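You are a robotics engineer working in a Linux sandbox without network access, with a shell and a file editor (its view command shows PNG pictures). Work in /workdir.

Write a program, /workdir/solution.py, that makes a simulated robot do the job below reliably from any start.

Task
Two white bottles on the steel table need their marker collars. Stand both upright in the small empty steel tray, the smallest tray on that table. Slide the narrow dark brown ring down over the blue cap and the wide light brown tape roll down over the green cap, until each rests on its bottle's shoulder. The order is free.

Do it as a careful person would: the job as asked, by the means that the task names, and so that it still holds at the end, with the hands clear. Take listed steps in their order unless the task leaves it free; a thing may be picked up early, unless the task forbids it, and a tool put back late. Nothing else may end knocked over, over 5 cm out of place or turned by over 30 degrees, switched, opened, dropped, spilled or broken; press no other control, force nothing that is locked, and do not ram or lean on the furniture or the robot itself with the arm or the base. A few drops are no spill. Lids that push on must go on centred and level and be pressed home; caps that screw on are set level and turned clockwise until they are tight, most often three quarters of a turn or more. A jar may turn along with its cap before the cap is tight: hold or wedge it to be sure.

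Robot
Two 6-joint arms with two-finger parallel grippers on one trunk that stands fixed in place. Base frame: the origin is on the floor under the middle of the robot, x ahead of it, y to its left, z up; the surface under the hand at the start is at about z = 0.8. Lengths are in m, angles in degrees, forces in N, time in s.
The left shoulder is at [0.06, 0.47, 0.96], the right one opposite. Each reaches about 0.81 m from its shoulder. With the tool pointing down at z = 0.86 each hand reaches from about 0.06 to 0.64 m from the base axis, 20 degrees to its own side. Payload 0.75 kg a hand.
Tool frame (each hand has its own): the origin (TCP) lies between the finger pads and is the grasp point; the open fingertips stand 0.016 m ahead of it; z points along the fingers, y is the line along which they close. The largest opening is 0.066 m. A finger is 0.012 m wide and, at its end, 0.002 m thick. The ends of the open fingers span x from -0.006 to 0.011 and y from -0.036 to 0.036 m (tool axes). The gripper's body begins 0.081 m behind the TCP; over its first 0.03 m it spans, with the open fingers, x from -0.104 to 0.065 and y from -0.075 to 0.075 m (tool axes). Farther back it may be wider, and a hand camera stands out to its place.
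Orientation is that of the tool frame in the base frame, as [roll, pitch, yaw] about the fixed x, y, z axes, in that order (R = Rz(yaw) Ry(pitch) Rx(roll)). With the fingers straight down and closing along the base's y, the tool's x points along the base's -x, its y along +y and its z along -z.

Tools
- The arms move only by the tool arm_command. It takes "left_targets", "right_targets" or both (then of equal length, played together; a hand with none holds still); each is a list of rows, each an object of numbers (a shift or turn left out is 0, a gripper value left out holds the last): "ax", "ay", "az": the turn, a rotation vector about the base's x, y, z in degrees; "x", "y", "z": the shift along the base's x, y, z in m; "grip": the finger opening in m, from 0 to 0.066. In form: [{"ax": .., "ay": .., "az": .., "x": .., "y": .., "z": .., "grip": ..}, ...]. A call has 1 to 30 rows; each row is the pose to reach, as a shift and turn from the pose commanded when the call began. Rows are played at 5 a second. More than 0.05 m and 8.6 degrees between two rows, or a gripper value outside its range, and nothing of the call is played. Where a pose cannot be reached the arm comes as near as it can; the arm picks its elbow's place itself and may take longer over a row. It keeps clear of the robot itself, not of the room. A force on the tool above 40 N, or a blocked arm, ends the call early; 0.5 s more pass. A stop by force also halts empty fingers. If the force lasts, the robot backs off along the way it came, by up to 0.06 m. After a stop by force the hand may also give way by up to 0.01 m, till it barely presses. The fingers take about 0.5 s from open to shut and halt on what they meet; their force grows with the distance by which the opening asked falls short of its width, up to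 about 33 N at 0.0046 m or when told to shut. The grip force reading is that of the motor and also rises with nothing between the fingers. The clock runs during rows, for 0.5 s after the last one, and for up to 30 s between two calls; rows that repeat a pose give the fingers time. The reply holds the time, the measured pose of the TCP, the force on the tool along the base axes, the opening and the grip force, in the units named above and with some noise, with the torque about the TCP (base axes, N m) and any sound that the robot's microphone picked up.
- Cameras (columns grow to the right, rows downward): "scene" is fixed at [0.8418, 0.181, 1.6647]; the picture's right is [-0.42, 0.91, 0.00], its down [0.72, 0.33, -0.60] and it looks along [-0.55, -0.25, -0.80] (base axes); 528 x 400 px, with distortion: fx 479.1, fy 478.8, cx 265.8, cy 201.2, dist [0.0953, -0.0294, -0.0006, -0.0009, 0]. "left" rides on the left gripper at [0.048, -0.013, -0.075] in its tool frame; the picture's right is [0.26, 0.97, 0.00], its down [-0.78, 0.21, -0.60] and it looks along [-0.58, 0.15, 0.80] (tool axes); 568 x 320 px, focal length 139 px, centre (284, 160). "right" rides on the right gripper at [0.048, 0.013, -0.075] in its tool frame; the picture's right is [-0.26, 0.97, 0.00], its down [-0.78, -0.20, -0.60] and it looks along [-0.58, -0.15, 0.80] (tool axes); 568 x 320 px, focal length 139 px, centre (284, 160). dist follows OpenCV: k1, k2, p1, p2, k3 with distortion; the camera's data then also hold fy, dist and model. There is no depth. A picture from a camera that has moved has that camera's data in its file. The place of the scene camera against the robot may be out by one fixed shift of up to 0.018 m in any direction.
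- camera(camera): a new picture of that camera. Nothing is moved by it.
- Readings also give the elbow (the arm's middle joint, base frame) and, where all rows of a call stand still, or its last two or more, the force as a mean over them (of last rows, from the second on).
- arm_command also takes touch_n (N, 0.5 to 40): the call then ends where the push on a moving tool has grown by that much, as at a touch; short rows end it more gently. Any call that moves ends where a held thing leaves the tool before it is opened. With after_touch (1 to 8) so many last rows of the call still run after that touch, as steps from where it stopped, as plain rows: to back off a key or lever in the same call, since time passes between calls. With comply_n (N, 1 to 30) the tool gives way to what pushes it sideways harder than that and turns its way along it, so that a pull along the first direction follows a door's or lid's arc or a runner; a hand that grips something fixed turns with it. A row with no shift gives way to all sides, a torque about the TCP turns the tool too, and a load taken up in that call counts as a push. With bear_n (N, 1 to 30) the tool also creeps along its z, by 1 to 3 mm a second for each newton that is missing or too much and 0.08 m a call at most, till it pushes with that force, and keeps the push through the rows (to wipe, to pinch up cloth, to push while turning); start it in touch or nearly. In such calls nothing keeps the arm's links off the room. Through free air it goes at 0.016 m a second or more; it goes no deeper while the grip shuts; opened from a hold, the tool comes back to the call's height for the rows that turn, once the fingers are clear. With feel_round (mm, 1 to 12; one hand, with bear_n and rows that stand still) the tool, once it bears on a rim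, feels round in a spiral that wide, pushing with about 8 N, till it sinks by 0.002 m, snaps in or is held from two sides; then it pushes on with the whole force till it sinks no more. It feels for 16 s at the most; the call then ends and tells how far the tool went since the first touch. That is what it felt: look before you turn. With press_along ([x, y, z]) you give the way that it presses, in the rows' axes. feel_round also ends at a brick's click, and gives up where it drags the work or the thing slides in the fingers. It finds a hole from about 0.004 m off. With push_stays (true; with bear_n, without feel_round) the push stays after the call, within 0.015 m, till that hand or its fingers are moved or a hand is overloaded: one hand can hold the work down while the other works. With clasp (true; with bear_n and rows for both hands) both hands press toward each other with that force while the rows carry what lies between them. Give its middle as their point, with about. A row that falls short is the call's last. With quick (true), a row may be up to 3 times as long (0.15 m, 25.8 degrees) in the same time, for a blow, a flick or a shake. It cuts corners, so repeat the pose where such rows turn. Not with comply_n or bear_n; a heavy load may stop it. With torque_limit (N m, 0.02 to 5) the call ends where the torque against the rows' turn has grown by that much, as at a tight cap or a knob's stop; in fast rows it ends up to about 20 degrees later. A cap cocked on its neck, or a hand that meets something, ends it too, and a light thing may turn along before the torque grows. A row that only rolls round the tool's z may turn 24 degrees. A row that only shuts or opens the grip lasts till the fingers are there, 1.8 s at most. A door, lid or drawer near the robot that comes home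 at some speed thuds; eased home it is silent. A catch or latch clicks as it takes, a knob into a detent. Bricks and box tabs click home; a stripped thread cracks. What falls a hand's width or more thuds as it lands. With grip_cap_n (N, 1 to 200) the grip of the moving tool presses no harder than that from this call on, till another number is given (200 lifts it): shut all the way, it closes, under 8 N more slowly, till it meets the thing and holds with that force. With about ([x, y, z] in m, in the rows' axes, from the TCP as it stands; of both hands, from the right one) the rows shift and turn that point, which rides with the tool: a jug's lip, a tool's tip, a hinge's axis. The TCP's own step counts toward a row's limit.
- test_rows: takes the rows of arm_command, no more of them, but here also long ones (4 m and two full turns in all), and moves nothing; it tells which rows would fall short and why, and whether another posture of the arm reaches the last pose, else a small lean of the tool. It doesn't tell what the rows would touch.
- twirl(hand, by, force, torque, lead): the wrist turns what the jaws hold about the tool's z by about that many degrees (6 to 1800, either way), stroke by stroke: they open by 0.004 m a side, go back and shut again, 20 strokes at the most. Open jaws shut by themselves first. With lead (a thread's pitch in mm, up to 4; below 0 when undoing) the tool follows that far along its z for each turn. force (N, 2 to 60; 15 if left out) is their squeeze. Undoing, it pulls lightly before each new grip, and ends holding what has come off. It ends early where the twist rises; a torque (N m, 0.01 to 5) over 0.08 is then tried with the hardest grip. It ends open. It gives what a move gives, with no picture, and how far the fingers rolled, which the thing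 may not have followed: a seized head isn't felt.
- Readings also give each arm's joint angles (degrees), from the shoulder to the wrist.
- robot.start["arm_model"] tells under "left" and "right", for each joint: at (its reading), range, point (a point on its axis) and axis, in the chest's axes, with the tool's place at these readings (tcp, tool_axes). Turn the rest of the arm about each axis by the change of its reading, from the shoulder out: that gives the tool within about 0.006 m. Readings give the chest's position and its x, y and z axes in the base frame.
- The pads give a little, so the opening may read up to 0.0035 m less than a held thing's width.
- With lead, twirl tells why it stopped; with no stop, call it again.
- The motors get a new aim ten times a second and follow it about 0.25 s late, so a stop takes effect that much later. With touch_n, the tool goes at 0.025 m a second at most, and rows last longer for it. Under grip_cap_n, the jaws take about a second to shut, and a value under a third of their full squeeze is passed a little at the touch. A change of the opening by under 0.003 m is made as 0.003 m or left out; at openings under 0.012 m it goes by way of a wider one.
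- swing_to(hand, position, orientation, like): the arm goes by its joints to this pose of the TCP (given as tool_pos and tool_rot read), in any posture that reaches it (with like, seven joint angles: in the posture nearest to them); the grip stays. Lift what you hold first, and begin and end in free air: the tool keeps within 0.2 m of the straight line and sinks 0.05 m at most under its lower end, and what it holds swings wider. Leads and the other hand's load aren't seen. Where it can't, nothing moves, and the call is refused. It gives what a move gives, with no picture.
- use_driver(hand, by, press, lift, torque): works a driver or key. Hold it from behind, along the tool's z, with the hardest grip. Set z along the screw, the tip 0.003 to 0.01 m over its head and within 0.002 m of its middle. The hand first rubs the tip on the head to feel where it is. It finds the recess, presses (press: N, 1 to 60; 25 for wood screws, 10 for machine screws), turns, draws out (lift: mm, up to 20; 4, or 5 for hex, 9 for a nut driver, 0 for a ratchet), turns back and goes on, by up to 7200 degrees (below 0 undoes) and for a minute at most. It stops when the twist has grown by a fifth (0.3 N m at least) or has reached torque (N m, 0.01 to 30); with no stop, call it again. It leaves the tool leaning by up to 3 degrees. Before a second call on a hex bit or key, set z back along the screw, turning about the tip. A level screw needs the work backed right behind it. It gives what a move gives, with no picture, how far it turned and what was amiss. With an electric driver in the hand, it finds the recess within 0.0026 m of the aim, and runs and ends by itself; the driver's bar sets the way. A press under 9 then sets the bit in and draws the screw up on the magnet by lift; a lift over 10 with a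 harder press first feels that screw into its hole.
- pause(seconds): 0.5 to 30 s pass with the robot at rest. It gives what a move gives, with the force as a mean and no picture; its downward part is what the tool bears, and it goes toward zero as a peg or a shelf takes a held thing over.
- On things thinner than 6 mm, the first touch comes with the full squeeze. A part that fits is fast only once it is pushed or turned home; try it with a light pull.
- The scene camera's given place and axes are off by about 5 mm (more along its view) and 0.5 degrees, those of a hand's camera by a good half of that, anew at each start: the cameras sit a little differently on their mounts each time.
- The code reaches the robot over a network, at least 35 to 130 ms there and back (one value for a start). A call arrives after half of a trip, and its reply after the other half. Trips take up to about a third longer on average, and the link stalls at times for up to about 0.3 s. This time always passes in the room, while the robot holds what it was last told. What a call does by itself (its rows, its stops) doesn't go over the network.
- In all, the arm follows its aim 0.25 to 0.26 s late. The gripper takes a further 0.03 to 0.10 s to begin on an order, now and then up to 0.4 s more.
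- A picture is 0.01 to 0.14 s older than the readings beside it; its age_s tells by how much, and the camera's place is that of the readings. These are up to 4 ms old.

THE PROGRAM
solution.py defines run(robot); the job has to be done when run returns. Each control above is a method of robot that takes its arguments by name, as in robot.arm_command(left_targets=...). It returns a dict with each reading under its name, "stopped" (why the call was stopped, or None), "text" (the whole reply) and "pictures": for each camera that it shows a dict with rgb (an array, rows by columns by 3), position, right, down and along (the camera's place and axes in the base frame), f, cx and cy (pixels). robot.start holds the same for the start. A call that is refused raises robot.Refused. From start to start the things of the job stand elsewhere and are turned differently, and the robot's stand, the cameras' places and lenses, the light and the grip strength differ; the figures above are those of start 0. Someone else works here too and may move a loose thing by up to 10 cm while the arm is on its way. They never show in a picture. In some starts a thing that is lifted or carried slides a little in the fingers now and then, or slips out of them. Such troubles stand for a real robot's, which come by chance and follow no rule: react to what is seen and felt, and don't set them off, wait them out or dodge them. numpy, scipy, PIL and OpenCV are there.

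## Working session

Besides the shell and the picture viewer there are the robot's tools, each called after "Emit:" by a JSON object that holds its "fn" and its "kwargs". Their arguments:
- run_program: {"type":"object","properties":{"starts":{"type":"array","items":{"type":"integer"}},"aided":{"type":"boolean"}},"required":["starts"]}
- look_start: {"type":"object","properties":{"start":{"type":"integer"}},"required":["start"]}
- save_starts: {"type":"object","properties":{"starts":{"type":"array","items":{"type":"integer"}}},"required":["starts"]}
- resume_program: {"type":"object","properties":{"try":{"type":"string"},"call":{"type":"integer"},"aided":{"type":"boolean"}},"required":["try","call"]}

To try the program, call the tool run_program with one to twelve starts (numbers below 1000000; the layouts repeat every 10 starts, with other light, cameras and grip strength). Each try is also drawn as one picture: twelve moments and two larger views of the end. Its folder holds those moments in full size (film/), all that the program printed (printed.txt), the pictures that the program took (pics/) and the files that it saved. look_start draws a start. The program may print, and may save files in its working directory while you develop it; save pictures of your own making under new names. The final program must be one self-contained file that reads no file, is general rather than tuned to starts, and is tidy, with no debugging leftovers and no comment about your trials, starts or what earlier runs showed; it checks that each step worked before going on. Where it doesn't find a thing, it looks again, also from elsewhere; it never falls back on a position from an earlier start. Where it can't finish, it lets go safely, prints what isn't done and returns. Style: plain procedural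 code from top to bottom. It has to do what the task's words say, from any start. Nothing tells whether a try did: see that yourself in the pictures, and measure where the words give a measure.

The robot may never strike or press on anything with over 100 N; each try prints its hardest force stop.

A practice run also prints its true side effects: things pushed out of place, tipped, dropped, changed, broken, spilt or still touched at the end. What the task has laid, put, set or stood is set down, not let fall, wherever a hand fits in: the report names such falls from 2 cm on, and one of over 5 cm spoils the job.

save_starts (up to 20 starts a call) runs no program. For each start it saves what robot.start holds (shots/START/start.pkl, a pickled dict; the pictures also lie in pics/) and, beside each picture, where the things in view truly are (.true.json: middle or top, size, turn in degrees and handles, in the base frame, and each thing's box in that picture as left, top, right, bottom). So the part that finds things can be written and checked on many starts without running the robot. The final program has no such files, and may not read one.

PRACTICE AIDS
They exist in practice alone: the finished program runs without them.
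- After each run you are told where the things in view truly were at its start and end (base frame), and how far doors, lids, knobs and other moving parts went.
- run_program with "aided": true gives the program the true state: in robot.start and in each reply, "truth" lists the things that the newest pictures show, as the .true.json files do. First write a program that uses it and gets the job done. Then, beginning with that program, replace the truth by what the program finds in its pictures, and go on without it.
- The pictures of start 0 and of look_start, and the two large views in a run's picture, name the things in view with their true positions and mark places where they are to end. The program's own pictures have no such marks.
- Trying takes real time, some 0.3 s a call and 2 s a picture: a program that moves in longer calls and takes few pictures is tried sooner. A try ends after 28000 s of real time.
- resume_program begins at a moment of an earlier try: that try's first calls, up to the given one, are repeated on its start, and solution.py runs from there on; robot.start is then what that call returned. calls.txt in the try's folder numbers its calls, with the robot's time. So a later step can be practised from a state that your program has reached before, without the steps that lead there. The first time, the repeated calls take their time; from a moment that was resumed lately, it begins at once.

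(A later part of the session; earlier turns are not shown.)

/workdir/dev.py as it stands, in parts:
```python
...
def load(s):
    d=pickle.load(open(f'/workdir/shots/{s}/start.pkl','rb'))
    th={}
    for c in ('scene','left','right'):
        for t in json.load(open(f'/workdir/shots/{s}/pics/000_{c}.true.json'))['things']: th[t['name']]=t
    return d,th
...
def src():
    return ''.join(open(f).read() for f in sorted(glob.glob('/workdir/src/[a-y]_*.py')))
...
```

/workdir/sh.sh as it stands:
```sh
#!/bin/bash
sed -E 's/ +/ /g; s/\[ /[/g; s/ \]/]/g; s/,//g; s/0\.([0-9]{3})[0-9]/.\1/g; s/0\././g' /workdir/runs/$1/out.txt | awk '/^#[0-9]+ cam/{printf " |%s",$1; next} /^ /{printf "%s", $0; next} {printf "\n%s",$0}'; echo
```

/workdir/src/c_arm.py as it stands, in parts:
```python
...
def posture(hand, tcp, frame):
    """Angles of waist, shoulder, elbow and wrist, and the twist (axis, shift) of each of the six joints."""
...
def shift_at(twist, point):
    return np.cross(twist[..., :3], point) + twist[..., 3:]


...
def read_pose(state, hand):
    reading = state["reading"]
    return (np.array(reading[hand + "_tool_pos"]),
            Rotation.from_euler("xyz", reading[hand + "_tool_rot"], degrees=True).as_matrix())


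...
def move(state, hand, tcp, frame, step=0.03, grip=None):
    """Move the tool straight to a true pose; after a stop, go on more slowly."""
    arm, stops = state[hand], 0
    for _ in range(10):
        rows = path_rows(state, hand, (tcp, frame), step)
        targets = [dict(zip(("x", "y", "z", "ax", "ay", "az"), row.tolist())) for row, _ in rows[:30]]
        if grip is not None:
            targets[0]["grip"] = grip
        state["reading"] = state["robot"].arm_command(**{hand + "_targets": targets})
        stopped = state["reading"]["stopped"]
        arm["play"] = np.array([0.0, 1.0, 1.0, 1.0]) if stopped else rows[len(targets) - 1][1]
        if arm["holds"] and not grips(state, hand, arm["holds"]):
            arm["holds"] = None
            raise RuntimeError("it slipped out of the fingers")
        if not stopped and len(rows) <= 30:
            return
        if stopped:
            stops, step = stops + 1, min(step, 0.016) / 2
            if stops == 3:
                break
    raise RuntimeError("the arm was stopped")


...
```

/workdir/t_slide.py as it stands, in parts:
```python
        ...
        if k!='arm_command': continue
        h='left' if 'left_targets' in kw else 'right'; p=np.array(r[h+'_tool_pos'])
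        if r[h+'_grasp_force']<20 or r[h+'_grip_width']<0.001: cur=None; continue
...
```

View /workdir/v/z.png

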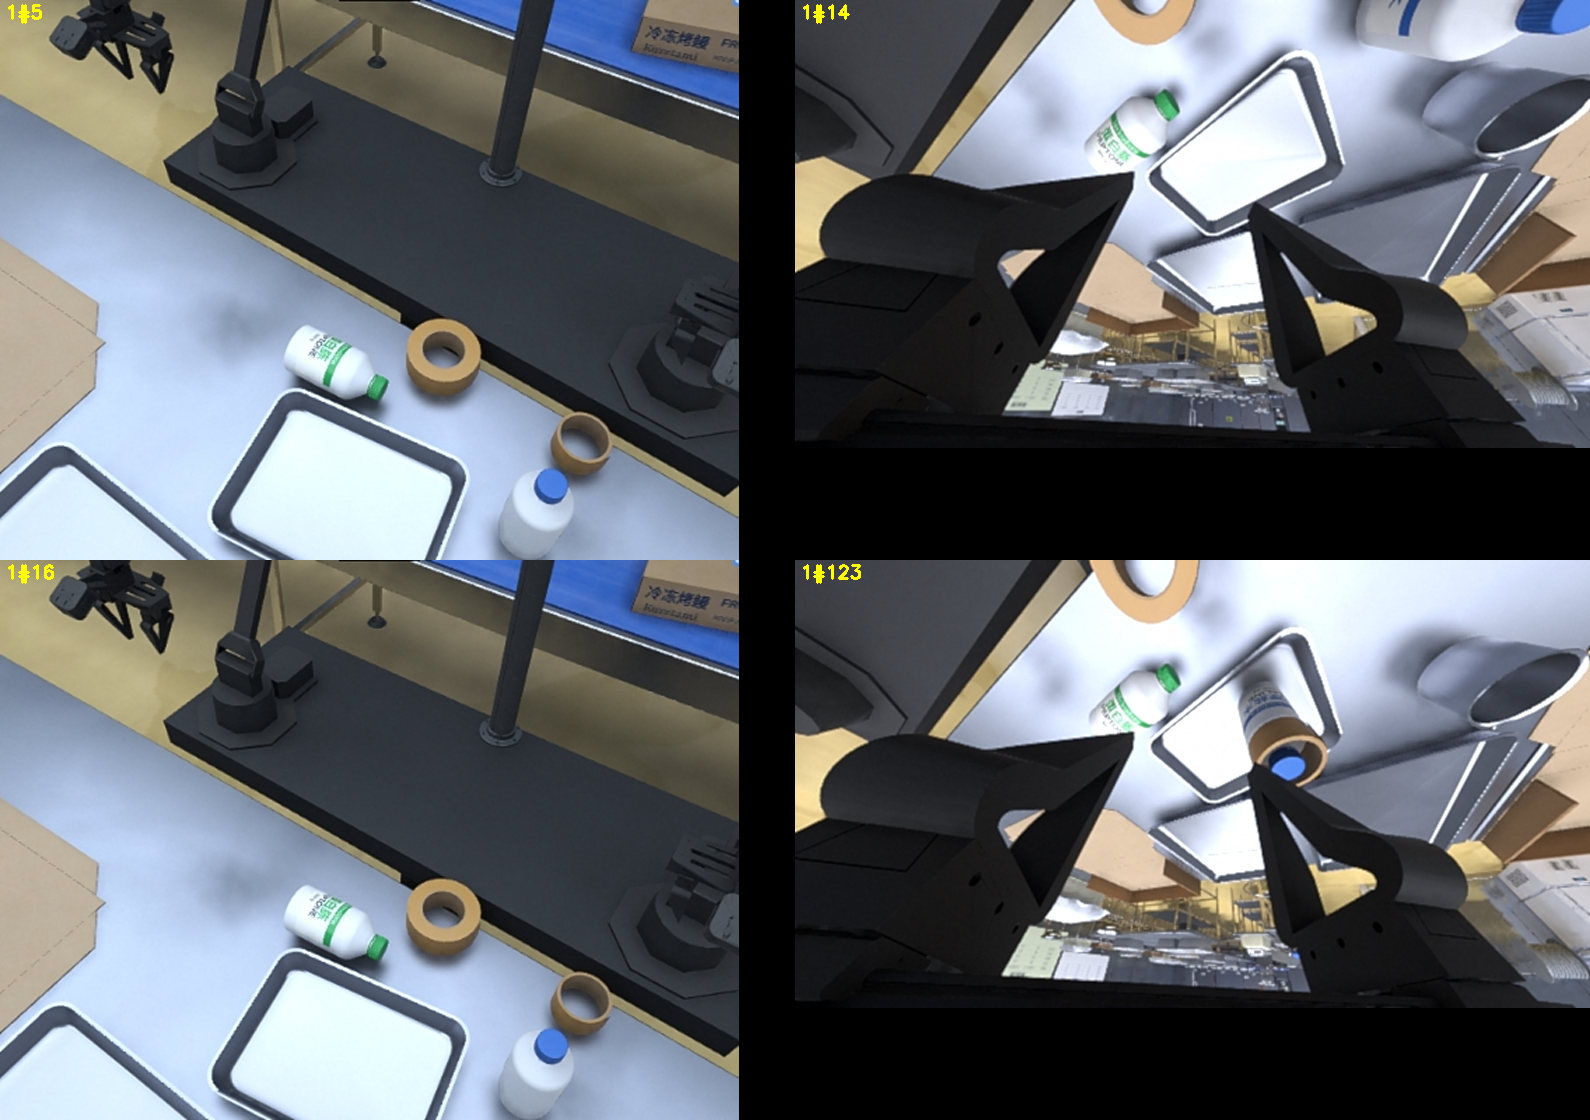

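Emit:
{"fn": "run_program", "kwargs": {"starts": [13,14,15,16,17,18,19,20,21,22,23,24], "aided": true}}

```text
start 13: the program ran to its end; ended at 130 s after 98 calls; force stops 0; side effects: none; picture: runs/013_start13/film.png
truly, at the start (base frame, m): saline bottle middle [0.314, 0.367, 0.895], turned 6.0 degrees; steel tray top [0.528, 0.05, 0.804], turned 79.0 degrees; nearly spent tape roll middle [0.275, 0.165, 0.824], turned -49.0 degrees; peptone bottle middle [0.465, -0.266, 0.885], turned -12.0 degrees; spare tape roll middle [0.262, -0.059, 0.824], turned 9.0 degrees; steel freezing tray middle [0.528, 0.05, 0.821], turned 79.0 degrees
truly, at the end (base frame, m): saline bottle middle [0.51, 0.136, 0.899], turned 22.0 degrees; steel tray top [0.528, 0.05, 0.804], turned 79.0 degrees; nearly spent tape roll middle [0.511, 0.137, 0.967], turned -2.0 degrees; peptone bottle middle [0.481, -0.007, 0.889], turned -2.0 degrees; spare tape roll middle [0.481, -0.008, 0.954], turned -32.0 degrees; steel cup middle [0.607, 0.461, 0.851], turned 5.0 degrees
truly, parts that move: third carton left flap turns from 90 (shut) to 0 (open) degrees: -0 at the start, -0 to -0 on the way, -0 at the end; third carton front flap turns from 90 (shut) to 0 (open) degrees: 0 at the start, 0 to 0 on the way, 0 at the end

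start 14: the program ran to its end; ended at 125 s after 96 calls; force stops 0; side effects: none; picture: runs/013_start14/film.png
truly, at the start (base frame, m): saline bottle middle [0.371, 0.382, 0.895], turned -111.0 degrees; steel tray top [0.527, 0.072, 0.804], turned 98.0 degrees; nearly spent tape roll middle [0.255, 0.164, 0.824], turned -10.0 degrees; peptone bottle middle [0.476, -0.256, 0.885], turned -148.0 degrees; spare tape roll middle [0.271, -0.064, 0.824], turned -80.0 degrees; steel freezing tray middle [0.527, 0.072, 0.821], turned 98.0 degrees
truly, at the end (base frame, m): saline bottle middle [0.471, 0.131, 0.899], turned -134.0 degrees; nearly spent tape roll middle [0.472, 0.132, 0.967], turned 37.0 degrees; peptone bottle middle [0.514, 0.003, 0.889], turned -113.0 degrees; spare tape roll middle [0.511, 0.0, 0.954], turned -127.0 degrees
truly, parts that move: third carton left flap turns from 90 (shut) to 0 (open) degrees: -0 at the start, -0 to -0 on the way, -0 at the end

start 15: the program ran to its end; ended at 160 s after 128 calls; force stops 0; side effects: none; picture: runs/013_start15/film.png
truly, at the start (base frame, m): saline bottle middle [0.294, 0.22, 0.895], turned 80.0 degrees; steel tray top [0.5, -0.071, 0.804], turned -90.0 degrees; nearly spent tape roll middle [0.284, 0.043, 0.824], turned 105.0 degrees; peptone bottle middle [0.416, -0.315, 0.885], turned 111.0 degrees; spare tape roll middle [0.269, -0.213, 0.824], turned 102.0 degrees; steel freezing tray middle [0.5, -0.071, 0.821], turned -90.0 degrees
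truly, at the end (base frame, m): saline bottle middle [0.454, -0.013, 0.899], turned 46.0 degrees; steel tray top [0.5, -0.071, 0.804], turned -90.0 degrees; nearly spent tape roll middle [0.455, -0.014, 0.967], turned 121.0 degrees; peptone bottle middle [0.463, -0.141, 0.889], turned 127.0 degrees; spare tape roll middle [0.464, -0.141, 0.954], turned -33.0 degrees
truly, parts that move: third carton left flap turns from 90 (shut) to 0 (open) degrees: -0 at the start, -0 to -0 on the way, -0 at the end; third carton front flap turns from 90 (shut) to 0 (open) degrees: 0 at the start, 0 to 0 on the way, 0 at the end; third carton lid turns from 90 (shut) to 0 (open) degrees: -0 at the start, -0 to -0 on the way, -0 at the end
TROUBLE wide it is no longer where it was
#71 r t=90 n=13 [0.328, -0.3244, 0.9878] F6 w 0.0 stopped in row 9 (right hand): the held thing left the tool;
TROUBLE wide it slipped out of the fingers

start 16: the program ran to its end; ended at 137 s after 110 calls; force stops 0; side effects: none; picture: runs/013_start16/film.png
truly, at the start (base frame, m): saline bottle middle [0.307, 0.205, 0.895], turned 38.0 degrees; steel tray top [0.532, -0.065, 0.804], turned 80.0 degrees; nearly spent tape roll middle [0.262, 0.041, 0.824], turned 47.0 degrees; peptone bottle middle [0.474, -0.326, 0.885], turned 166.0 degrees; spare tape roll middle [0.275, -0.29, 0.824], turned 142.0 degrees; steel freezing tray middle [0.532, -0.065, 0.821], turned 80.0 degrees
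truly, at the end (base frame, m): saline bottle middle [0.515, 0.008, 0.899], turned 8.0 degrees; steel tray top [0.532, -0.065, 0.804], turned 80.0 degrees; nearly spent tape roll middle [0.513, 0.01, 0.967], turned 109.0 degrees; peptone bottle middle [0.486, -0.127, 0.889], turned -174.0 degrees; spare tape roll middle [0.487, -0.128, 0.954], turned 125.0 degrees; third carton front flap middle [0.521, -0.59, 0.802], turned to 0.0 degrees (shut 90.0, open 0.0)
truly, parts that move: third carton front flap turns from 90 (shut) to 0 (open) degrees: 0 at the start, 0 to 0 on the way, 0 at the end; third carton left flap turns from 90 (shut) to 0 (open) degrees: -0 at the start, -0 to -0 on the way, -0 at the end; third carton lid turns from 90 (shut) to 0 (open) degrees: -0 at the start, -0 to -0 on the way, -0 at the end
TROUBLE wide it is no longer where it was

start 17: the program ran to its end; ended at 119 s after 96 calls; force stops 0; side effects: none; picture: runs/013_start17/film.png
truly, at the start (base frame, m): saline bottle middle [0.457, 0.167, 0.895], turned 147.0 degrees; steel tray top [0.5, -0.126, 0.804], turned -90.0 degrees; nearly spent tape roll middle [0.271, -0.058, 0.824], turned 63.0 degrees; peptone bottle middle [0.458, -0.486, 0.885], turned -10.0 degrees; spare tape roll middle [0.268, -0.225, 0.824], turned 113.0 degrees; steel freezing tray middle [0.5, -0.126, 0.821], turned -90.0 degrees; steel cup middle [0.607, 0.216, 0.851], turned 5.0 degrees
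truly, at the end (base frame, m): saline bottle middle [0.47, -0.044, 0.899], turned 143.0 degrees; steel tray top [0.5, -0.126, 0.804], turned -90.0 degrees; nearly spent tape roll middle [0.468, -0.047, 0.967], turned 99.0 degrees; peptone bottle middle [0.468, -0.183, 0.889], turned 27.0 degrees; spare tape roll middle [0.468, -0.183, 0.954], turned 105.0 degrees
truly, parts that move: third carton front flap turns from 90 (shut) to 0 (open) degrees: 0 at the start, 0 to 0 on the way, 0 at the end; third carton left flap turns from 90 (shut) to 0 (open) degrees: -0 at the start, -0 to -0 on the way, -0 at the end; third carton lid turns from 90 (shut) to 0 (open) degrees: -0 at the start, -0 to -0 on the way, -0 at the end

start 18: the program ran to its end; ended at 154 s after 130 calls; force stops 0; side effects: none; picture: runs/013_start18/film.png
truly, at the start (base frame, m): saline bottle middle [0.381, 0.052, 0.895], turned 102.0 degrees; steel tray top [0.506, -0.175, 0.804], turned -93.0 degrees; nearly spent tape roll middle [0.263, -0.079, 0.824], turned 102.0 degrees; peptone bottle middle [0.373, -0.474, 0.885], turned 147.0 degrees; spare tape roll middle [0.3, -0.27, 0.824], turned -90.0 degrees
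truly, at the end (base frame, m): saline bottle middle [0.478, -0.106, 0.899], turned 87.0 degrees; steel tray top [0.506, -0.175, 0.804], turned -93.0 degrees; nearly spent tape roll middle [0.474, -0.108, 0.967], turned 118.0 degrees; peptone bottle middle [0.464, -0.244, 0.889], turned -180.0 degrees; spare tape roll middle [0.465, -0.243, 0.954], turned -74.0 degrees
truly, parts that move: third carton front flap turns from 90 (shut) to 0 (open) degrees: 0 at the start, 0 to 0 on the way, 0 at the end; third carton left flap turns from 90 (shut) to 0 (open) degrees: -0 at the start, -0 to -0 on the way, -0 at the end
#59 r t=67 n=12 [0.319, -0.3099, 0.9221] F6 w 0.0 stopped in row 5 (right hand): the held thing left the tool;
TROUBLE wide it slipped out of the fingers
TROUBLE narrow it is no longer where it was

start 19: the program ran to its end; ended at 123 s after 96 calls; force stops 0; side effects: none; picture: runs/013_start19/film.png
truly, at the start (base frame, m): saline bottle middle [0.358, 0.407, 0.895], turned 65.0 degrees; steel tray top [0.506, 0.059, 0.804], turned 87.0 degrees; nearly spent tape roll middle [0.251, 0.236, 0.824], turned 22.0 degrees; peptone bottle middle [0.535, -0.238, 0.885], turned -64.0 degrees; spare tape roll middle [0.278, -0.027, 0.824], turned 58.0 degrees; steel freezing tray middle [0.506, 0.059, 0.821], turned 87.0 degrees
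truly, at the end (base frame, m): saline bottle middle [0.477, 0.135, 0.899], turned 40.0 degrees; steel tray top [0.506, 0.059, 0.804], turned 87.0 degrees; nearly spent tape roll middle [0.478, 0.136, 0.967], turned 62.0 degrees; peptone bottle middle [0.456, -0.01, 0.889], turned -26.0 degrees; spare tape roll middle [0.455, -0.012, 0.954], turned -18.0 degrees
truly, parts that move: third carton left flap turns from 90 (shut) to 0 (open) degrees: -0 at the start, -0 to -0 on the way, -0 at the end

start 20: the program ran to its end; ended at 123 s after 101 calls; force stops 0; side effects: none; picture: runs/013_start20/film.png
truly, at the start (base frame, m): saline bottle middle [0.438, 0.214, 0.895], turned -86.0 degrees; steel tray top [0.5, -0.003, 0.804], turned -90.0 degrees; nearly spent tape roll middle [0.312, 0.203, 0.824], turned -70.0 degrees; peptone bottle middle [0.565, -0.229, 0.885], turned -85.0 degrees; spare tape roll middle [0.281, -0.219, 0.824], turned 37.0 degrees; steel freezing tray middle [0.5, -0.003, 0.821], turned -90.0 degrees
truly, at the end (base frame, m): saline bottle middle [0.464, 0.066, 0.899], turned -96.0 degrees; steel tray top [0.5, -0.003, 0.804], turned -90.0 degrees; nearly spent tape roll middle [0.463, 0.066, 0.967], turned -39.0 degrees; peptone bottle middle [0.46, -0.084, 0.889], turned -68.0 degrees; spare tape roll middle [0.459, -0.084, 0.954], turned 3.0 degrees
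truly, parts that move: third carton left flap turns from 90 (shut) to 0 (open) degrees: -0 at the start, -0 to -0 on the way, -0 at the end

start 21: the program ran to its end; ended at 253 s after 191 calls; force stops 14, the hardest at 51 N; side effects: none; picture: runs/013_start21/film.png
truly, at the start (base frame, m): saline bottle middle [0.414, 0.379, 0.895], turned -87.0 degrees; steel tray top [0.536, 0.136, 0.804], turned 100.0 degrees; nearly spent tape roll middle [0.253, 0.389, 0.824], turned 84.0 degrees; peptone bottle middle [0.39, -0.173, 0.885], turned -79.0 degrees; spare tape roll middle [0.269, 0.083, 0.824], turned 100.0 degrees; steel freezing tray middle [0.536, 0.136, 0.821], turned 100.0 degrees
truly, at the end (base frame, m): saline bottle middle [0.492, 0.192, 0.899], turned -104.0 degrees; steel tray top [0.536, 0.136, 0.804], turned 100.0 degrees; nearly spent tape roll middle [0.493, 0.193, 0.967], turned 121.0 degrees; peptone bottle middle [0.442, -0.108, 0.885], turned -99.0 degrees; spare tape roll middle [0.269, 0.083, 0.824], turned 100.0 degrees
truly, parts that move: third carton left flap turns from 90 (shut) to 0 (open) degrees: -0 at the start, -0 to -0 on the way, -0 at the end; third carton front flap turns from 90 (shut) to 0 (open) degrees: 0 at the start, 0 to 0 on the way, 0 at the end
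#16 l t=16 n=22 [0.4057, -0.1643, 0.9848] F25 w 0.0371 stopped in row 2 (left hand): the force on the tool pas
#17 l t=17 n=30 [0.4088, -0.1631, 0.9784] F28 w 0.0371 stopped in row 4 (left hand): the force on the tool pas
#18 l t=19 n=30 [0.4129, -0.1623, 0.9783] F21 w 0.0371 stopped in row 6 (left hand): the force on the tool pas
TROUBLE green the arm was stopped
The bottle with the green cap: the arm was stopped.
#20 l t=22 n=8 [0.4124, -0.1677, 1.0074] F32 w 0.0371 stopped in row 2 (left hand): the force on the tool pass
#21 l t=23 n=13 [0.4113, -0.1665, 0.9896] F31 w 0.0371 stopped in row

start 22: the program ran to its end; ended at 151 s after 117 calls; force stops 0; side effects: none; picture: runs/013_start22/film.png
truly, at the start (base frame, m): saline bottle middle [0.526, 0.084, 0.895], turned -88.0 degrees; steel tray top [0.611, -0.17, 0.804], turned -91.0 degrees; nearly spent tape roll middle [0.302, -0.12, 0.824], turned -158.0 degrees; peptone bottle middle [0.492, -0.535, 0.885], turned 68.0 degrees; spare tape roll middle [0.317, -0.446, 0.824], turned -74.0 degrees
truly, at the end (base frame, m): saline bottle middle [0.575, -0.102, 0.899], turned -162.0 degrees; steel tray top [0.611, -0.17, 0.804], turned -91.0 degrees; nearly spent tape roll middle [0.574, -0.102, 0.967], turned 149.0 degrees; peptone bottle middle [0.579, -0.239, 0.889], turned 100.0 degrees; spare tape roll middle [0.581, -0.24, 0.954], turned -78.0 degrees
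truly, parts that move: third carton front flap turns from 90 (shut) to 0 (open) degrees: 0 at the start, 0 to 0 on the way, 0 at the end; third carton lid turns from 90 (shut) to 0 (open) degrees: -0 at the start, -0 to -0 on the way, -0 at the end; third carton left flap turns from 90 (shut) to 0 (open) degrees: -0 at the start, -0 to -0 on the way, -0 at the end

start 23: the program ran to its end; ended at 192 s after 146 calls; force stops 0; side effects: none; picture: runs/013_start23/film.png
truly, at the start (base frame, m): saline bottle middle [0.314, 0.367, 0.895], turned 6.0 degrees; steel tray top [0.528, 0.05, 0.804], turned 79.0 degrees; nearly spent tape roll middle [0.275, 0.165, 0.824], turned -49.0 degrees; peptone bottle middle [0.465, -0.266, 0.885], turned -12.0 degrees; spare tape roll middle [0.262, -0.059, 0.824], turned 9.0 degrees; steel freezing tray middle [0.528, 0.05, 0.821], turned 79.0 degrees
truly, at the end (base frame, m): saline bottle middle [0.51, 0.133, 0.899], turned 38.0 degrees; steel tray top [0.528, 0.05, 0.804], turned 79.0 degrees; nearly spent tape roll middle [0.509, 0.135, 0.967], turned -1.0 degrees; peptone bottle middle [0.483, 0.001, 0.889], turned 39.0 degrees; spare tape roll middle [0.481, -0.001, 0.954], turned -30.0 degrees; steel cup middle [0.607, 0.462, 0.851], turned 5.0 degrees
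truly, parts that move: third carton left flap turns from 90 (shut) to 0 (open) degrees: -0 at the start, -0 to -0 on the way, -0 at the end; third carton front flap turns from 90 (shut) to 0 (open) degrees: 0 at the start, 0 to 0 on the way, 0 at the end
#35 l t=44 n=4 [0.3139, 0.3698, 1.0524] F2 w 0.0 stopped in row 4 (left hand): the held thing left the tool; t
TROUBLE blue it slipped out of the fingers
#51 l t=64 n=4 [0.3171, 0.3691, 1.0515] F2 w 0.0 stopped in row 4 (left hand): the held thing left the tool; t
TROUBLE blue it slipped out of the fingers
#89 r t=114 n=13 [0.3139, -0.0557, 0.9249] F2 w 0.0 stopped in row 5 (right hand): the held thing left the too
TROUBLE wide it slipped out of the fingers

start 24: the program ran to its end; ended at 120 s after 100 calls; force stops 0; side effects: none; picture: runs/013_start24/film.png
truly, at the start (base frame, m): saline bottle middle [0.371, 0.382, 0.895], turned -111.0 degrees; steel tray top [0.527, 0.072, 0.804], turned 97.0 degrees; nearly spent tape roll middle [0.255, 0.164, 0.824], turned -10.0 degrees; peptone bottle middle [0.476, -0.256, 0.885], turned -148.0 degrees; spare tape roll middle [0.271, -0.064, 0.824], turned -80.0 degrees; steel freezing tray middle [0.527, 0.072, 0.821], turned 97.0 degrees
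truly, at the end (base frame, m): saline bottle middle [0.478, 0.139, 0.899], turned -132.0 degrees; steel tray top [0.527, 0.072, 0.804], turned 97.0 degrees; nearly spent tape roll middle [0.479, 0.14, 0.967], turned 40.0 degrees; peptone bottle middle [0.492, -0.002, 0.889], turned -111.0 degrees; spare tape roll middle [0.489, -0.004, 0.954], turned -123.0 degrees
truly, parts that move: third carton left flap turns from 90 (shut) to 0 (open) degrees: -0 at the start, -0 to -0 on the way, -0 at the end
```

```bash
cd /workdir; ./sh.sh 013_start21 | sed -E 's/stopped in row ([0-9]+) .*the mea/STOP\1/' | cut -c1-200 | grep -v '^The\|^While' | head -120; python3 - <<'E'
import pickle
L=pickle.load(open('/workdir/runs/013_start21/log.pkl','rb'))
print(L[16][2]['text'])
E
```

```text
 TRUE blue [.414 .379 .895] tilt 0 yaw -87.0 TRUE narrow [.253 .389 .824] tilt 0 yaw 84.0 TRUE green [.39 -.173 .885] tilt 0 yaw -79.0 TRUE wide [.269 .083 .824] tilt 0 yaw 10.0 TRUE tray [.536 .136 .
#1 l t=2 n=5 [.250 .468 1.129] F12 w .065  |#2
#3 r t=3 n=2 [.250 -.470 1.1288] F11 w .065  |#4 |#5 spot scene blue [.416 .399 .99] .98 1.00 1 spot scene green [.39 -.161 .97] .98 .97 1 spot scene wide [.268 .099 .848] .93 .96 2 spot scene narrow 
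ROUND ['blue' 'green' 'narrow' 'tray' 'wide'] ['green' 'blue']
PLAN green left 0 65 9.5 None
#6 l t=7 n=14 [.316 -.081 1.0699] F16 w .065 
#7 l t=8 n=2 [.318 -.085 1.0439] F7 w .065  |#8 spot left green [.408 -.162 .964] .98 1.00 4
#9 l t=10 n=6 [.374 -.123 .991] F20 w .065  |#10 spot left green [.399 -.169 .97] .98 .93 5
#11 l t=12 n=5 [.401 -.160 .955] F22 w .065  |#12 spot left green [.4 -.173 .97] .98 .80 3
#13 l t=13 n=1 [.401 -.160 .956] F15 w .037 
#14 l t=15 n=5 [.404 -.168 .996] F31 w .037  TRUE green [.394 -.179 .927] tilt 1 yaw -79.0 |#15 held green slid [-1. -1. .] 2 [.404 -.178 1.012] tilt 3 .93
#16 l t=16 n=22 [.405 -.164 .984] F25 w .037 STOP2 TRUE green [.394 -.174 .915] tilt 3 yaw -79.0
#17 l t=17 n=30 [.408 -.163 .978] F28 w .037 STOP4 TRUE green [.397 -.173 .909] tilt 3 yaw -8.0
#18 l t=19 n=30 [.412 -.162 .978] F21 w .037 STOP6 TRUE green [.401 -.172 .909] tilt 2 yaw -81.0
TROUBLE green the arm was stopped
#19 l t=20 n=5 [.414 -.169 1.0279] F16 w .037  TRUE green [.405 -.18 .96] tilt 1 yaw -81.0
#20 l t=22 n=8 [.412 -.167 1.0074] F32 w .037 STOP2 TRUE green [.401 -.176 .939] tilt 3 yaw -83.0
#21 l t=23 n=13 [.411 -.166 .989] F31 w .037 STOP4 TRUE green [.4 -.174 .921] tilt 4 yaw -86.0
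#22 l t=24 n=26 [.410 -.167 .985] F32 w .037 STOP5 TRUE green [.399 -.175 .916] tilt 4 yaw -88.0
TROUBLE give way the arm was stopped
#23 l t=26 n=4 [.413 -.174 1.0402] F17 w .037  TRUE green [.404 -.183 .972] tilt 2 yaw -88.0
#24 l t=27 n=7 [.408 -.172 1.0136] F33 w .037 STOP2 TRUE green [.398 -.179 .945] tilt 4 yaw -91.0
#25 l t=28 n=13 [.407 -.170 1.0005] F28 w .037 STOP3 TRUE green [.398 -.176 .932] tilt 4 yaw -92.0
#26 l t=29 n=25 [.406 -.171 .994] F36 w .037 STOP5 TRUE green [.398 -.176 .925] tilt 4 yaw -94.0
TROUBLE give way the arm was stopped
#27 l t=30 n=3 [.408 -.176 1.0428] F18 w .037  TRUE green [.402 -.184 .974] tilt 2 yaw -94.0
#28 l t=31 n=9 [.404 -.175 1.0182] F35 w .037 STOP2 TRUE green [.396 -.18 .949] tilt 4 yaw -96.0
#29 l t=33 n=18 [.400 -.175 1.01] F35 w .037 STOP4 TRUE green [.393 -.181 .941] tilt 4 yaw -98.0
#30 l t=34 n=30 [.396 -.177 1.0088] F35 w .037 STOP5 TRUE green [.39 -.183 .939] tilt 3 yaw -99.0
TROUBLE give way the arm was stopped
#33 r t=38 n=11 [.278 -.105 1.1075] F17 w .065  |#34
#35 r t=40 n=10 [.249 -.467 1.1325] F6 w .065  |#36 INSPECT green [.433 -.203 .979] [-.555 .115 .824] 1.40 .34
#37 r t=43 n=8 [.361 -.207 1.107] F16 w .065  |#38
#39 r t=45 n=8 [.252 -.465 1.132] F12 w .065  |#40 INSPECT green [.417 -.178 .982] [-.133 -.519 .844] 1.52 .63
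ROUND ['blue' 'green' 'narrow' 'tray' 'wide'] ['green' 'blue']
PLAN green right 0 20 11.3 [.281 -.06 .97]
#41 r t=50 n=12 [.394 -.233 1.0738] F11 w .065 
#42 r t=52 n=2 [.395 -.228 1.0358] F7 w .065  |#43 follow green [.406 -.168 1.01] [-.173 -.498 .85] .61
#44 r t=53 n=2 [.386 -.218 1.0659] F8 w .065  |#45 follow green [.393 -.185 1.016] [-.206 -.436 .876] .59
#46 r t=54 n=3 [.387 -.210 1.0375] F14 w .065  TRUE green [.393 -.18 .932] tilt 4 yaw -99.0 |#47 follow green [.401 -.18 1.008] [-.204 -.371 .906] .63
#48 r t=56 n=2 [.396 -.206 1.0322] F22 w .065  TRUE green [.403 -.174 .927] tilt 5 yaw -99.0 |#49 follow green [.409 -.176 1.004] [-.141 -.311 .94] .67
#50 r t=57 n=2 [.404 -.202 1.0278] F26 w .065  TRUE green [.411 -.168 .923] tilt 5 yaw -98.0 |#51 follow green [.411 -.178 1.005] [-.035 -.224 .974] .72
#52 r t=59 n=4 [.418 -.193 1.0094] F12 w .065 stopped in row 4 (right hand): the force on the tool passed its limit at 40 N (the readings are from after the stop) (hand on the other arm); the comm TRU
#53 r t=60 n=4 [.419 -.191 1.0095] F15 w .064  TRUE green [.427 -.152 .904] tilt 8 yaw -98.0 |#54 follow green [.426 -.167 .987] [.002 -.222 .975] .74
#55 r t=62 n=4 [.440 -.177 .993] F39 w .064  TRUE green [.448 -.134 .89] tilt 10 yaw -96.0 |#56 follow green [.447 -.152 .972] [.002 -.241 .971] .72
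#57 r t=64 n=4 [.446 -.175 .993] F14 w .065 stopped in row 2 (right hand): the force on the tool passed its limit at 40 N (the readings are from after the stop) (hand on the other arm); the comm TRUE 
#58 r t=65 n=7 [.461 -.165 .996] F31 w .064  TRUE green [.457 -.128 .889] tilt 9 yaw -94.0 |#59 follow green [.461 -.142 .972] [.052 -.23 .972] .74
TROUBLE green the fingers could not be lined up with it
#60 r t=67 n=4 [.421 -.195 1.0272] F14 w .065  TRUE green [.448 -.134 .889] tilt 9 yaw -96.0
#61 r t=68 n=2 [.438 -.211 1.075] F8 w .065 
#62 r t=71 n=13 [.251 -.468 1.1309] F7 w .065  |#63 spot scene blue [.426 .38 .99] .98 1.00 1 spot scene wide [.278 .086 .848] .56 .49 0 spot scene narrow [.262 .395 .848] .68 .51 0 tray scene [.547 .
#65 r t=75 n=9 [.369 -.146 1.1079] F16 w .065  |#66
#67 r t=77 n=10 [.248 -.462 1.1314] F11 w .065  |#68 INSPECT green [.452 -.147 .965] [-.62 -.239 .747] 2.59 .80
ROUND ['blue' 'green' 'narrow' 'tray' 'wide'] ['green' 'blue']
PLAN green right 0 30 31.8 [.281 -.06 .97]
#69 r t=86 n=13 [.381 -.182 1.0746] F6 w .065 
#70 r t=87 n=3 [.383 -.175 .996] F6 w .065  |#71 follow green [.503 -.134 .956] [-.614 -.245 .75] .46
#72 r t=88 n=2 [.427 -.161 .985] F21 w .065  TRUE green [.464 -.124 .889] tilt 9 yaw -94.0 |#73 follow green [.532 -.119 .96] [-.612 -.287 .737] .32
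TROUBLE green it is no longer where it was
#74 r t=90 n=5 [.373 -.187 1.0384] F12 w .065  TRUE green [.448 -.135 .891] tilt 9 yaw -96.0
#75 r t=91 n=2 [.369 -.186 1.0753] F9 w .065 
#76 r t=94 n=13 [.250 -.467 1.1315] F13 w .065  |#77 spot scene blue [.426 .38 .99] .98 1.00 1 spot scene wide [.278 .086 .848] .56 .51 0 spot scene narrow [.262 .394 .848] .68 .54 0 tray scene [.547 
#79 r t=97 n=9 [.362 -.143 1.1079] F16 w .065  |#80
#81 r t=100 n=10 [.250 -.463 1.1319] F11 w .065  |#82 INSPECT green [.463 -.15 .969] [.237 -.543 .806] 2.62 .70
ROUND ['blue' 'green' 'narrow' 'tray' 'wide'] ['green' 'blue']
PLAN blue left 0 20 .0 None
#83 l t=105 n=19 [.402 .384 1.0712] F9 w .065  TRUE green [.442 -.11 .885] tilt 0 yaw -99.0
TROUBLE blue it slipped out of the fingers
#84 l t=106 n=5 [.245 .469 1.1204] F4 w .065  |#85 spot scene green [.451 -.107 .969] .98 1.00 1 spot scene wide [.278 .087 .848] .93 .96 1 spot scene narrow [.262 .395 .848] .89 .70 0 tray scene [.54
#87 l t=109 n=3 [.320 .505 1.1037] F13 w .065  |#88
#89 l t=110 n=3 [.245 .470 1.1288] F13 w .065  |#90 INSPECT blue [.425 .37 .988] [.007 .013 1.] 2.96 .95
ROUND ['blue' 'green' 'narrow' 'tray' 'wide'] ['green' 'blue']
PLAN blue left 0 20 .0 None
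#91 l t=113 n=7 [.397 .376 1.061] F13 w .065  |#92 spot left blue [.423 .374 .99] .98 1.00 1
#93 l t=114 n=4 [.406 .381 1.0151] F7 w .065  |#94 spot left blue [.422 .374 .991] .98 .99 2
#95 l t=116 n=3 [.411 .379 .980] F7 w .065  |#96 spot left blue [.421 .374 .991] .98 .91 4
#97 l t=117 n=1 [.412 .379 .98] F6 w .037 
#98 l t=119 n=4 [.415 .377 1.0449] F16 w .037  TRUE blue [.418 .376 .961] tilt 1 yaw -87.0 |#99 held blue slid [-. -2. -4.] 1 [.423 .371 1.058] tilt 2 .82
#100 l t=123 n=17 [.491 .199 1.0375] F27 w .037  TRUE blue [.49 .195 .953] tilt 1 yaw -104.0 |#101 held blue slid [-. . .] 0 [.496 .191 1.049] tilt 1 .84 |#102 tray scene [.545 .125] 10.0 .78
#103 l t=125 n=5 [.492 .197 .993] F4 w .037  TRUE blue [.492 .192 .908] tilt 0 yaw -104.0
#104 l t=126 n=3 [.495 .194 .983] F18 w .037  TRUE blue [.494 .191 .9] tilt 1 yaw -104.0 |#105 held blue slid [-. . -.] 2 [.5 .185 .996] tilt 1 .80
#106 l t=129 n=1 [.495 .193 .984] F10 w .065  TRUE blue [.492 .192 .899] tilt 0 yaw -104.0
#107 l t=130 n=6 [.480 .203 1.0354] F9 w .065  |#108 spot left blue [.498 .187 .994] .98 .95 2
#109 l t=132 n=2 [.475 .206 1.0719] F9 w .065 
#110 l t=134 n=9 [.244 .467 1.1312] F12 w .065  |#111 spot scene blue [.503 .178 .994] .98 1.00 1 spot scene green [.451 -.119 .97] .98 1.00 1 spot scene wide [.277 .075 .848] .94 .95 1 spot scene nar
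ROUND ['blue' 'green' 'narrow' 'tray' 'wide'] ['green' 'narrow']
PLAN narrow left -1 20 1.2 None
#112 l t=138 n=12 [.276 .421 1.0721] F7 w .065 
#113 l t=140 n=6 [.275 .415 .921] F7 w .039  |#114 spot left narrow [.262 .385 .849] .93 .89 1
#115 l t=141 n=4 [.284 .407 .876] F8 w .039  |#116 spot left narrow [.261 .387 .849] .87 .91 0
#117 l t=142 n=3 [.289 .399 .842] F8 w .039  |#118 spot left narrow [.261 .387 .849] .89 .94 1
#119 l t=144 n=1 [.289 .398 .842] F9 w .004  TRUE narrow [.252 .388 .826] tilt 2 yaw 84.0
#120 l t=146 n=12 [.289 .400 1.0533] F10 w .004  TRUE narrow [.254 .389 1.037] tilt 3 yaw 84.0 |#121 held narrow slid [1. . -4.] 2 [.261 .389 1.063] tilt 3 .94
#122 l t=150 n=16 [.475 .161 1.0493] F23 w .004  TRUE narrow [.454 .126 1.034] tilt 1 yaw 121.0 |#123 held narrow slid [-1. . .] 0 [.46 .122 1.059] tilt 1 .91 spot left blue [.5 .187 .994] .98 .93 1
#124 l t=153 n=6 [.514 .225 1.0519] F21 w .004  TRUE narrow [.494 .191 1.037] tilt 1 yaw 121.0
#125 l t=154 n=2 [.516 .225 1.042] F22 w .004  TRUE narrow [.495 .191 1.028] tilt 1 yaw 121.0
#126 l t=155 n=5 [.515 .226 1.0047] F8 w .004  TRUE narrow [.494 .192 .99] tilt 1 yaw 121.0 |#127 held narrow slid [. . -.] 0 [.5 .189 1.015] tilt 1 .91
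#128 l t=157 n=4 [.516 .227 .980] F20 w .004  TRUE blue [.494 .19 .899] tilt 1 yaw -104.0 TRUE narrow [.495 .192 .967] tilt 2 yaw 121.0 |#129 held narrow slid [-. . -1.] 1 [.501 .189 .992] tilt 2 .92
#130 l t=158 n=1 [.515 .226 .977] F10 w .014  TRUE blue [.491 .191 .9] tilt 1 yaw -104.0 TRUE narrow [.491 .191 .967] tilt 1 yaw 12.0
#131 l t=160 n=6 [.504 .229 1.0361] F9 w .014  TRUE narrow [.493 .193 .967] tilt 2 yaw 121.0 |#132 spot left narrow [.5 .19 .991] .91 .88 2
#133 l t=161 n=2 [.498 .233 1.0733] F10 w .014 
#134 l t=163 n=9 [.241 .467 1.1298] F12 w .065  |#135 spot scene narrow [.501 .192 .991] .78 .61 1 spot scene green [.45 -.116 .97] .98 1.00 1 spot scene wide [.277 .079 .848] .94 .96 1 tray scene [.5
ROUND ['blue' 'green' 'narrow' 'tray' 'wide'] ['green']
PLAN green right 0 65 12.1 None
#136 r t=172 n=12 [.370 -.138 1.0674] F13 w .065  |#137 follow green [.438 -.113 .973] [.175 -.522 .835] .41
#138 r t=174 n=5 [.399 -.116 1.0141] F14 w .065  |#139 follow green [.438 -.112 .971] [.025 -.328 .945] .47
#140 r t=176 n=6 [.432 -.106 .967] F15 w .065  |#141 follow green [.441 -.11 .969] [-.08 -.039 .996] .91
#142 r t=177 n=2 [.436 -.103 .969] F17 w .065  TRUE green [.445 -.107 .886] tilt 3 yaw -99.0 |#143 follow green [.448 -.106 .969] [-.059 .018 .998] .92
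#144 r t=179 n=2 [.441 -.099 .971] F20 w .065  TRUE green [.448 -.105 .887] tilt 5 yaw -99.0 |#145 follow green [.453 -.102 .97] [-.021 .036 .999] .92
TROUBLE green the fingers could not be lined up with it
#146 r t=180 n=4 [.400 -.106 1.0061] F16 w .065  TRUE green [.442 -.11 .885] tilt 0 yaw -99.0
#147 r t=182 n=3 [.402 -.101 1.076] F9 w .065 
#148 r t=184 n=11 [.250 -.469 1.1341] F8 w .065  |#149 spot scene narrow [.501 .191 .991] .78 .61 1 spot scene wide [.277 .079 .848] .89 .90 1 tray scene [.545 .133] 10.0 .78 |#150
#151 r t=188 n=9 [.349 -.129 1.1074] F16 w .065  |#152
#153 r t=190 n=10 [.251 -.465 1.1306] F12 w .065  |#154 INSPECT green [.447 -.115 .957] [.068 -.795 .602] 2.73 .87
ROUND ['blue' 'green' 'narrow' 'tray' 'wide'] ['green']
PLAN green right 0 55 24.1 None
#155 r t=203 n=24 [.467 -.228 1.0725] F13 w .065 
#156 r t=204 n=5 [.467 -.226 .932] F14 w .065  |#157 follow green [.439 -.101 .976] [.11 -.797 .593] .50
#158 r t=206 n=6 [.449 -.147 .955] F18 w .065  |#159 follow green [.438 -.102 .992] [.183 -.759 .625] .50
time: 16.0
left_tool_pos: [0.4057, -0.1643, 0.9848]
left_tool_rot: [179.0, 61.1, 132.1]
left_wrist_force: [-9.1, 22.8, -6.0]
left_moment: [-0.2, 0.02, -0.18]
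left_grip_width: 0.0371
left_grasp_force: 33.1
left_joint angles: [66.0, 46.4, 0.0, 51.7, -38.5, 27.7, 44.2]
left_elbow: [0.1647, 0.234, 1.1239]
right_tool_pos: [0.2501, -0.4706, 1.1278]
right_tool_rot: [-179.9, -0.4, 179.8]
right_wrist_force: [1.4, -2.8, 3.8]
right_moment: [0.13, 0.37, 0.03]
right_grip_width: 0.0659
right_grasp_force: 0.0
right_joint angles: [-0.1, -30.0, 0.0, 104.9, -0.1, 105.5, 0.0]
right_elbow: [-0.0381, -0.47, 1.2501]
left joints allow a turn about the tool's z of: [220.0, -130.0]
chest position: [-0.0, 0.0001, 0.96]
chest axes: [[1.0, 0.0, -0.0001], [0.0, 1.0, 0.0001], [0.0001, -0.0001, 1.0]]
stops so far: 1, the hardest at 40 N
stopped in row 2 (left hand): the force on the tool passed its limit at 40 N (the readings are from after the stop); the commanded pose is now the measured one
```

```bash
cd /workdir && cat > an7.py <<'E'
from dev import *
exec(src())
np.set_printoptions(precision=2,suppress=True,linewidth=200)
rows=[]
for run in sorted(glob.glob('runs/0*/log.pkl')):
    if int(run[5:8])<9: continue
    c=run.replace('log.pkl','arm.pkl')
    if not os.path.exists(c):
        L=pickle.load(open(run,'rb')); pickle.dump([(i,k,kw,{a:b for a,b in r.items() if a!='pictures'}) for i,(k,kw,r) in enumerate(L) if k in('arm_command','start')],open(c,'wb'))
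    prev=None
    for i,k,kw,r in pickle.load(open(c,'rb')):
        if k=='arm_command':
            h='left' if 'left_targets' in kw else 'right'
            tcp,fr=read_pose(dict(reading=r),h); ang,tw=posture(h,tcp,fr)
            J=np.hstack([shift_at(tw,tcp),tw[:,:3]])
            W=np.r_[r[h+'_wrist_force'],r[h+'_moment']]
            w=r[h+'_grip_width']; load=(5 if .033<w<.039 else 2 if .02<w<.03 else 0) if r[h+'_grasp_force']>15 else 0
            tau=J@(W+[0,0,load,0,0,0])
            p0=read_pose(dict(reading=prev),h)
            rows.append(dict(run=run[5:-8],i=i,h=h,tcp=tcp,fr=fr,J=J,W=W,load=load,tau=tau,ang=ang,stop=r['stopped'],p0=p0,kw=kw))
        prev=r
pickle.dump(rows,open('force.pkl','wb'))
print(len(rows))
for load in (0,2,5):
    R=[x for x in rows if x['load']==load and not x['stop'] and x['tcp'][2]>1.0]
    lev=np.array([-x['J'][1,2] for x in R]); T=np.array([x['tau'] for x in R])
    for lo,hi in ((0,.3),(.3,.45),(.45,.55),(.55,.8)):
        m=(lev>lo)&(lev<=hi)
        if m.sum()>5: print(load,lo,hi,m.sum(),np.percentile(T[m],3,axis=0),np.percentile(T[m],97,axis=0))
for x in rows:
    if x['stop'] and 'force' in x['stop'] and 'other arm' not in x['stop'] or np.linalg.norm(x['W'][:3])>33: print(x['run'],x['i'],x['load'],x['ang'].round(),x['W'][:3],x['tau'],bool(x['stop']))
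E
export OMP_NUM_THREADS=1 OPENBLAS_NUM_THREADS=1; python3 an7.py
```

```text
1794
0 0 0.3 275 [-0.39 -1.62 -4.04 -2.53 -0.5  -0.06] [0.41 1.97 3.92 1.33 0.57 0.07]
0 0.3 0.45 178 [-2.24 -2.77 -3.24 -0.88 -1.2  -0.08] [1.68 3.65 5.7  3.54 1.02 0.08]
0 0.45 0.55 238 [-0.99 -2.94 -4.99 -3.85 -0.56 -0.06] [0.91 4.82 5.88 3.92 0.53 0.08]
0 0.55 0.8 150 [-0.91 -3.11 -6.68 -5.01 -0.42 -0.07] [1.2  4.67 7.08 4.6  0.3  0.07]
2 0.3 0.45 14 [-0.51  2.53  1.76 -0.72 -0.89 -0.06] [0.35 3.96 3.34 0.26 1.07 0.05]
2 0.45 0.55 28 [-0.74 -2.82 -6.82 -4.89 -0.99 -0.09] [0.89 4.47 7.46 4.69 0.19 0.01]
2 0.55 0.8 54 [-1.01 -3.13 -7.06 -5.38 -0.29 -0.15] [1.23 3.53 7.78 5.61 0.13 0.06]
5 0.3 0.45 33 [-0.38 -0.34 -5.54 -3.55 -0.9  -0.06] [0.59 4.99 3.99 0.62 1.11 0.07]
5 0.45 0.55 40 [-0.49 -3.11 -5.55 -3.46 -0.53 -0.09] [0.82 5.42 7.47 4.67 0.87 0.06]
5 0.55 0.8 59 [-1.67 -3.7  -6.56 -5.21 -0.32 -0.09] [0.66 6.42 7.73 5.39 0.4  0.08]
010_start11 19 5 [ 49. -38.  49.  24.] [26.3 29.4 -8. ] [-0.47  3.01 -5.07 -3.67 -0.07  0.  ] False
010_start11 20 5 [ 49. -38.  51.  22.] [-6.5 -9.8 -3.3] [-0.99 -1.75  0.85  0.57 -0.07  0.02] True
012_start1 39 5 [-31. -38.  22.  87.] [-30.1  18.8 -18.8] [ 0.05  5.14  8.42  7.34 -0.    0.03] False
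012_start1 40 5 [-31. -38.  22.  87.] [-2.3  0.8 -2.3] [-0.28 -2.08 -0.98 -0.   -0.    0.  ] True
012_start1 41 5 [-31. -38.  26.  85.] [-22.6  13.  -14.2] [-0.47  3.78  6.49  5.42 -0.    0.02] True
012_start1 42 5 [-31. -40.  29.  83.] [-18.2  10.6 -11.5] [-0.27  2.29  4.88  4.19  0.02 -0.01] True
012_start1 43 5 [-31. -37.  20.  88.] [-8.6  4.1 -6.3] [-0.54 -0.3   1.14  1.6  -0.09 -0.03] True
012_start1 44 5 [-31. -37.  20.  88.] [ 28.9 -17.5   3. ] [ 0.16 -1.53 -5.86 -6.52 -0.05 -0.02] False
012_start1 45 5 [-31. -39.  23.  87.] [-28.3  17.9 -19. ] [ 0.37  5.27  8.34  7.01  0.26 -0.01] True
012_start1 46 5 [-31. -38.  23.  87.] [-7.5  2.6 -5.4] [-0.96 -0.74  0.64  1.15 -0.22  0.  ] True
012_start1 47 5 [-31. -39.  24.  86.] [-14.6   8.1  -9.9] [-0.32  1.3   3.35  3.21 -0.02 -0.03] True
012_start1 48 5 [-31. -38.  23.  87.] [-26.3  15.5 -17.1] [-0.27  4.79  7.71  6.65 -0.14  0.  ] False
012_start1 49 5 [-31. -40.  28.  84.] [-13.5   9.1  -8.1] [ 0.62  0.91  3.39  3.51  0.25 -0.03] True
012_start1 50 5 [-30. -42.  31.  83.] [-26.3  15.8 -16.4] [ 0.33  4.19  7.86  6.27  0.13 -0.05] True
012_start1 51 5 [-29. -48.  39.  79.] [ 31.1 -18.1   5.1] [-0.84 -2.17 -8.24 -7.   -0.22  0.02] False
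012_start1 80 5 [-33. -37.  21.  88.] [ 0.4 -0.3 -1. ] [ 0.03 -2.6  -1.72 -0.61  0.09 -0.01] True
012_start1 82 5 [-33. -38.  27.  86.] [-20.9  14.6 -15.5] [0.53 4.59 6.87 5.2  0.3  0.05] True
012_start1 83 5 [-33. -40.  30.  84.] [-29.   18.2 -17.2] [-0.22  4.94  8.84  6.97  0.06  0.02] True
013_start14 59 2 [ 53. -42.  35.  56.] [-18.1 -25.2 -12.5] [-1.1   3.44  7.47  5.66 -0.09 -0.07] False
013_start14 61 2 [ 42. -43.  35.  56.] [-23.2 -20.3 -12.4] [ 0.33  3.4   7.46  5.62 -0.25 -0.13] False
013_start14 62 2 [ 42. -43.  40.  51.] [25.3 22.9  5.1] [-0.08 -1.55 -7.12 -5.55 -0.15 -0.15] False
013_start16 100 0 [-42. -35.  19.  76.] [ 28.1 -25.2  10.3] [-0.14 -2.96 -7.05 -7.28 -0.01  0.03] False
013_start16 101 0 [-42. -38.  30.  67.] [ 27.2 -23.3   7.1] [ 0.48 -2.35 -7.33 -6.61  0.13  0.01] False
013_start21 16 5 [-66. -33.  41.  27.] [-9.1 22.8 -6. ] [ 1.93 -0.06  3.72  2.7  -0.26 -0.05] True
013_start21 17 5 [-65. -32.  42.  26.] [-9.2 25.4 -5.2] [ 2.89 -0.57  3.8   2.91 -0.19 -0.1 ] True
013_start21 18 5 [-65. -32.  42.  24.] [-7.4 19.2 -3.2] [ 1.93 -1.97  1.87  1.75 -0.08 -0.1 ] True
013_start21 20 5 [-64. -32.  36.  29.] [-11.5  28.8  -8.2] [ 2.73  0.65  4.89  3.69 -0.1  -0.09] True
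013_start21 21 5 [-63. -32.  39.  26.] [-11.4  27.4  -8.8] [ 2.31  1.61  5.48  3.57 -0.12 -0.1 ] True
013_start21 22 5 [-63. -32.  39.  24.] [-12.6  28.6  -6.9] [ 1.89  0.29  4.9   3.29 -0.01 -0.04] True
013_start21 24 5 [-62. -32.  34.  28.] [-14.5  27.9  -9.9] [ 0.42  1.59  5.49  3.72 -0.11 -0.1 ] True
013_start21 25 5 [-62. -32.  36.  27.] [-12.   24.3  -7.4] [ 0.73  0.29  4.12  2.84  0.02 -0.04] True
013_start21 26 5 [-61. -32.  38.  25.] [-15.7  30.6  -9.2] [ 0.59  1.5   6.06  3.85  0.07 -0.05] True
013_start21 28 5 [-61. -32.  33.  29.] [-17.2  28.8 -11.3] [-1.15  2.34  6.2   4.17 -0.1  -0.07] True
013_start21 29 5 [-61. -32.  35.  28.] [-16.5  28.9 -11. ] [-0.74  2.37  6.28  4.07  0.04 -0.07] True
013_start21 30 5 [-61. -33.  36.  28.] [-17.2  28.8  -9.9] [-1.4   1.59  5.84  3.93 -0.02 -0.08] True
013_start21 55 0 [ 26. -75. 103.  32.] [ -9.5 -36.6   9.7] [-10.37  -5.07   2.96  -0.55  -1.86  -0.22] False
```

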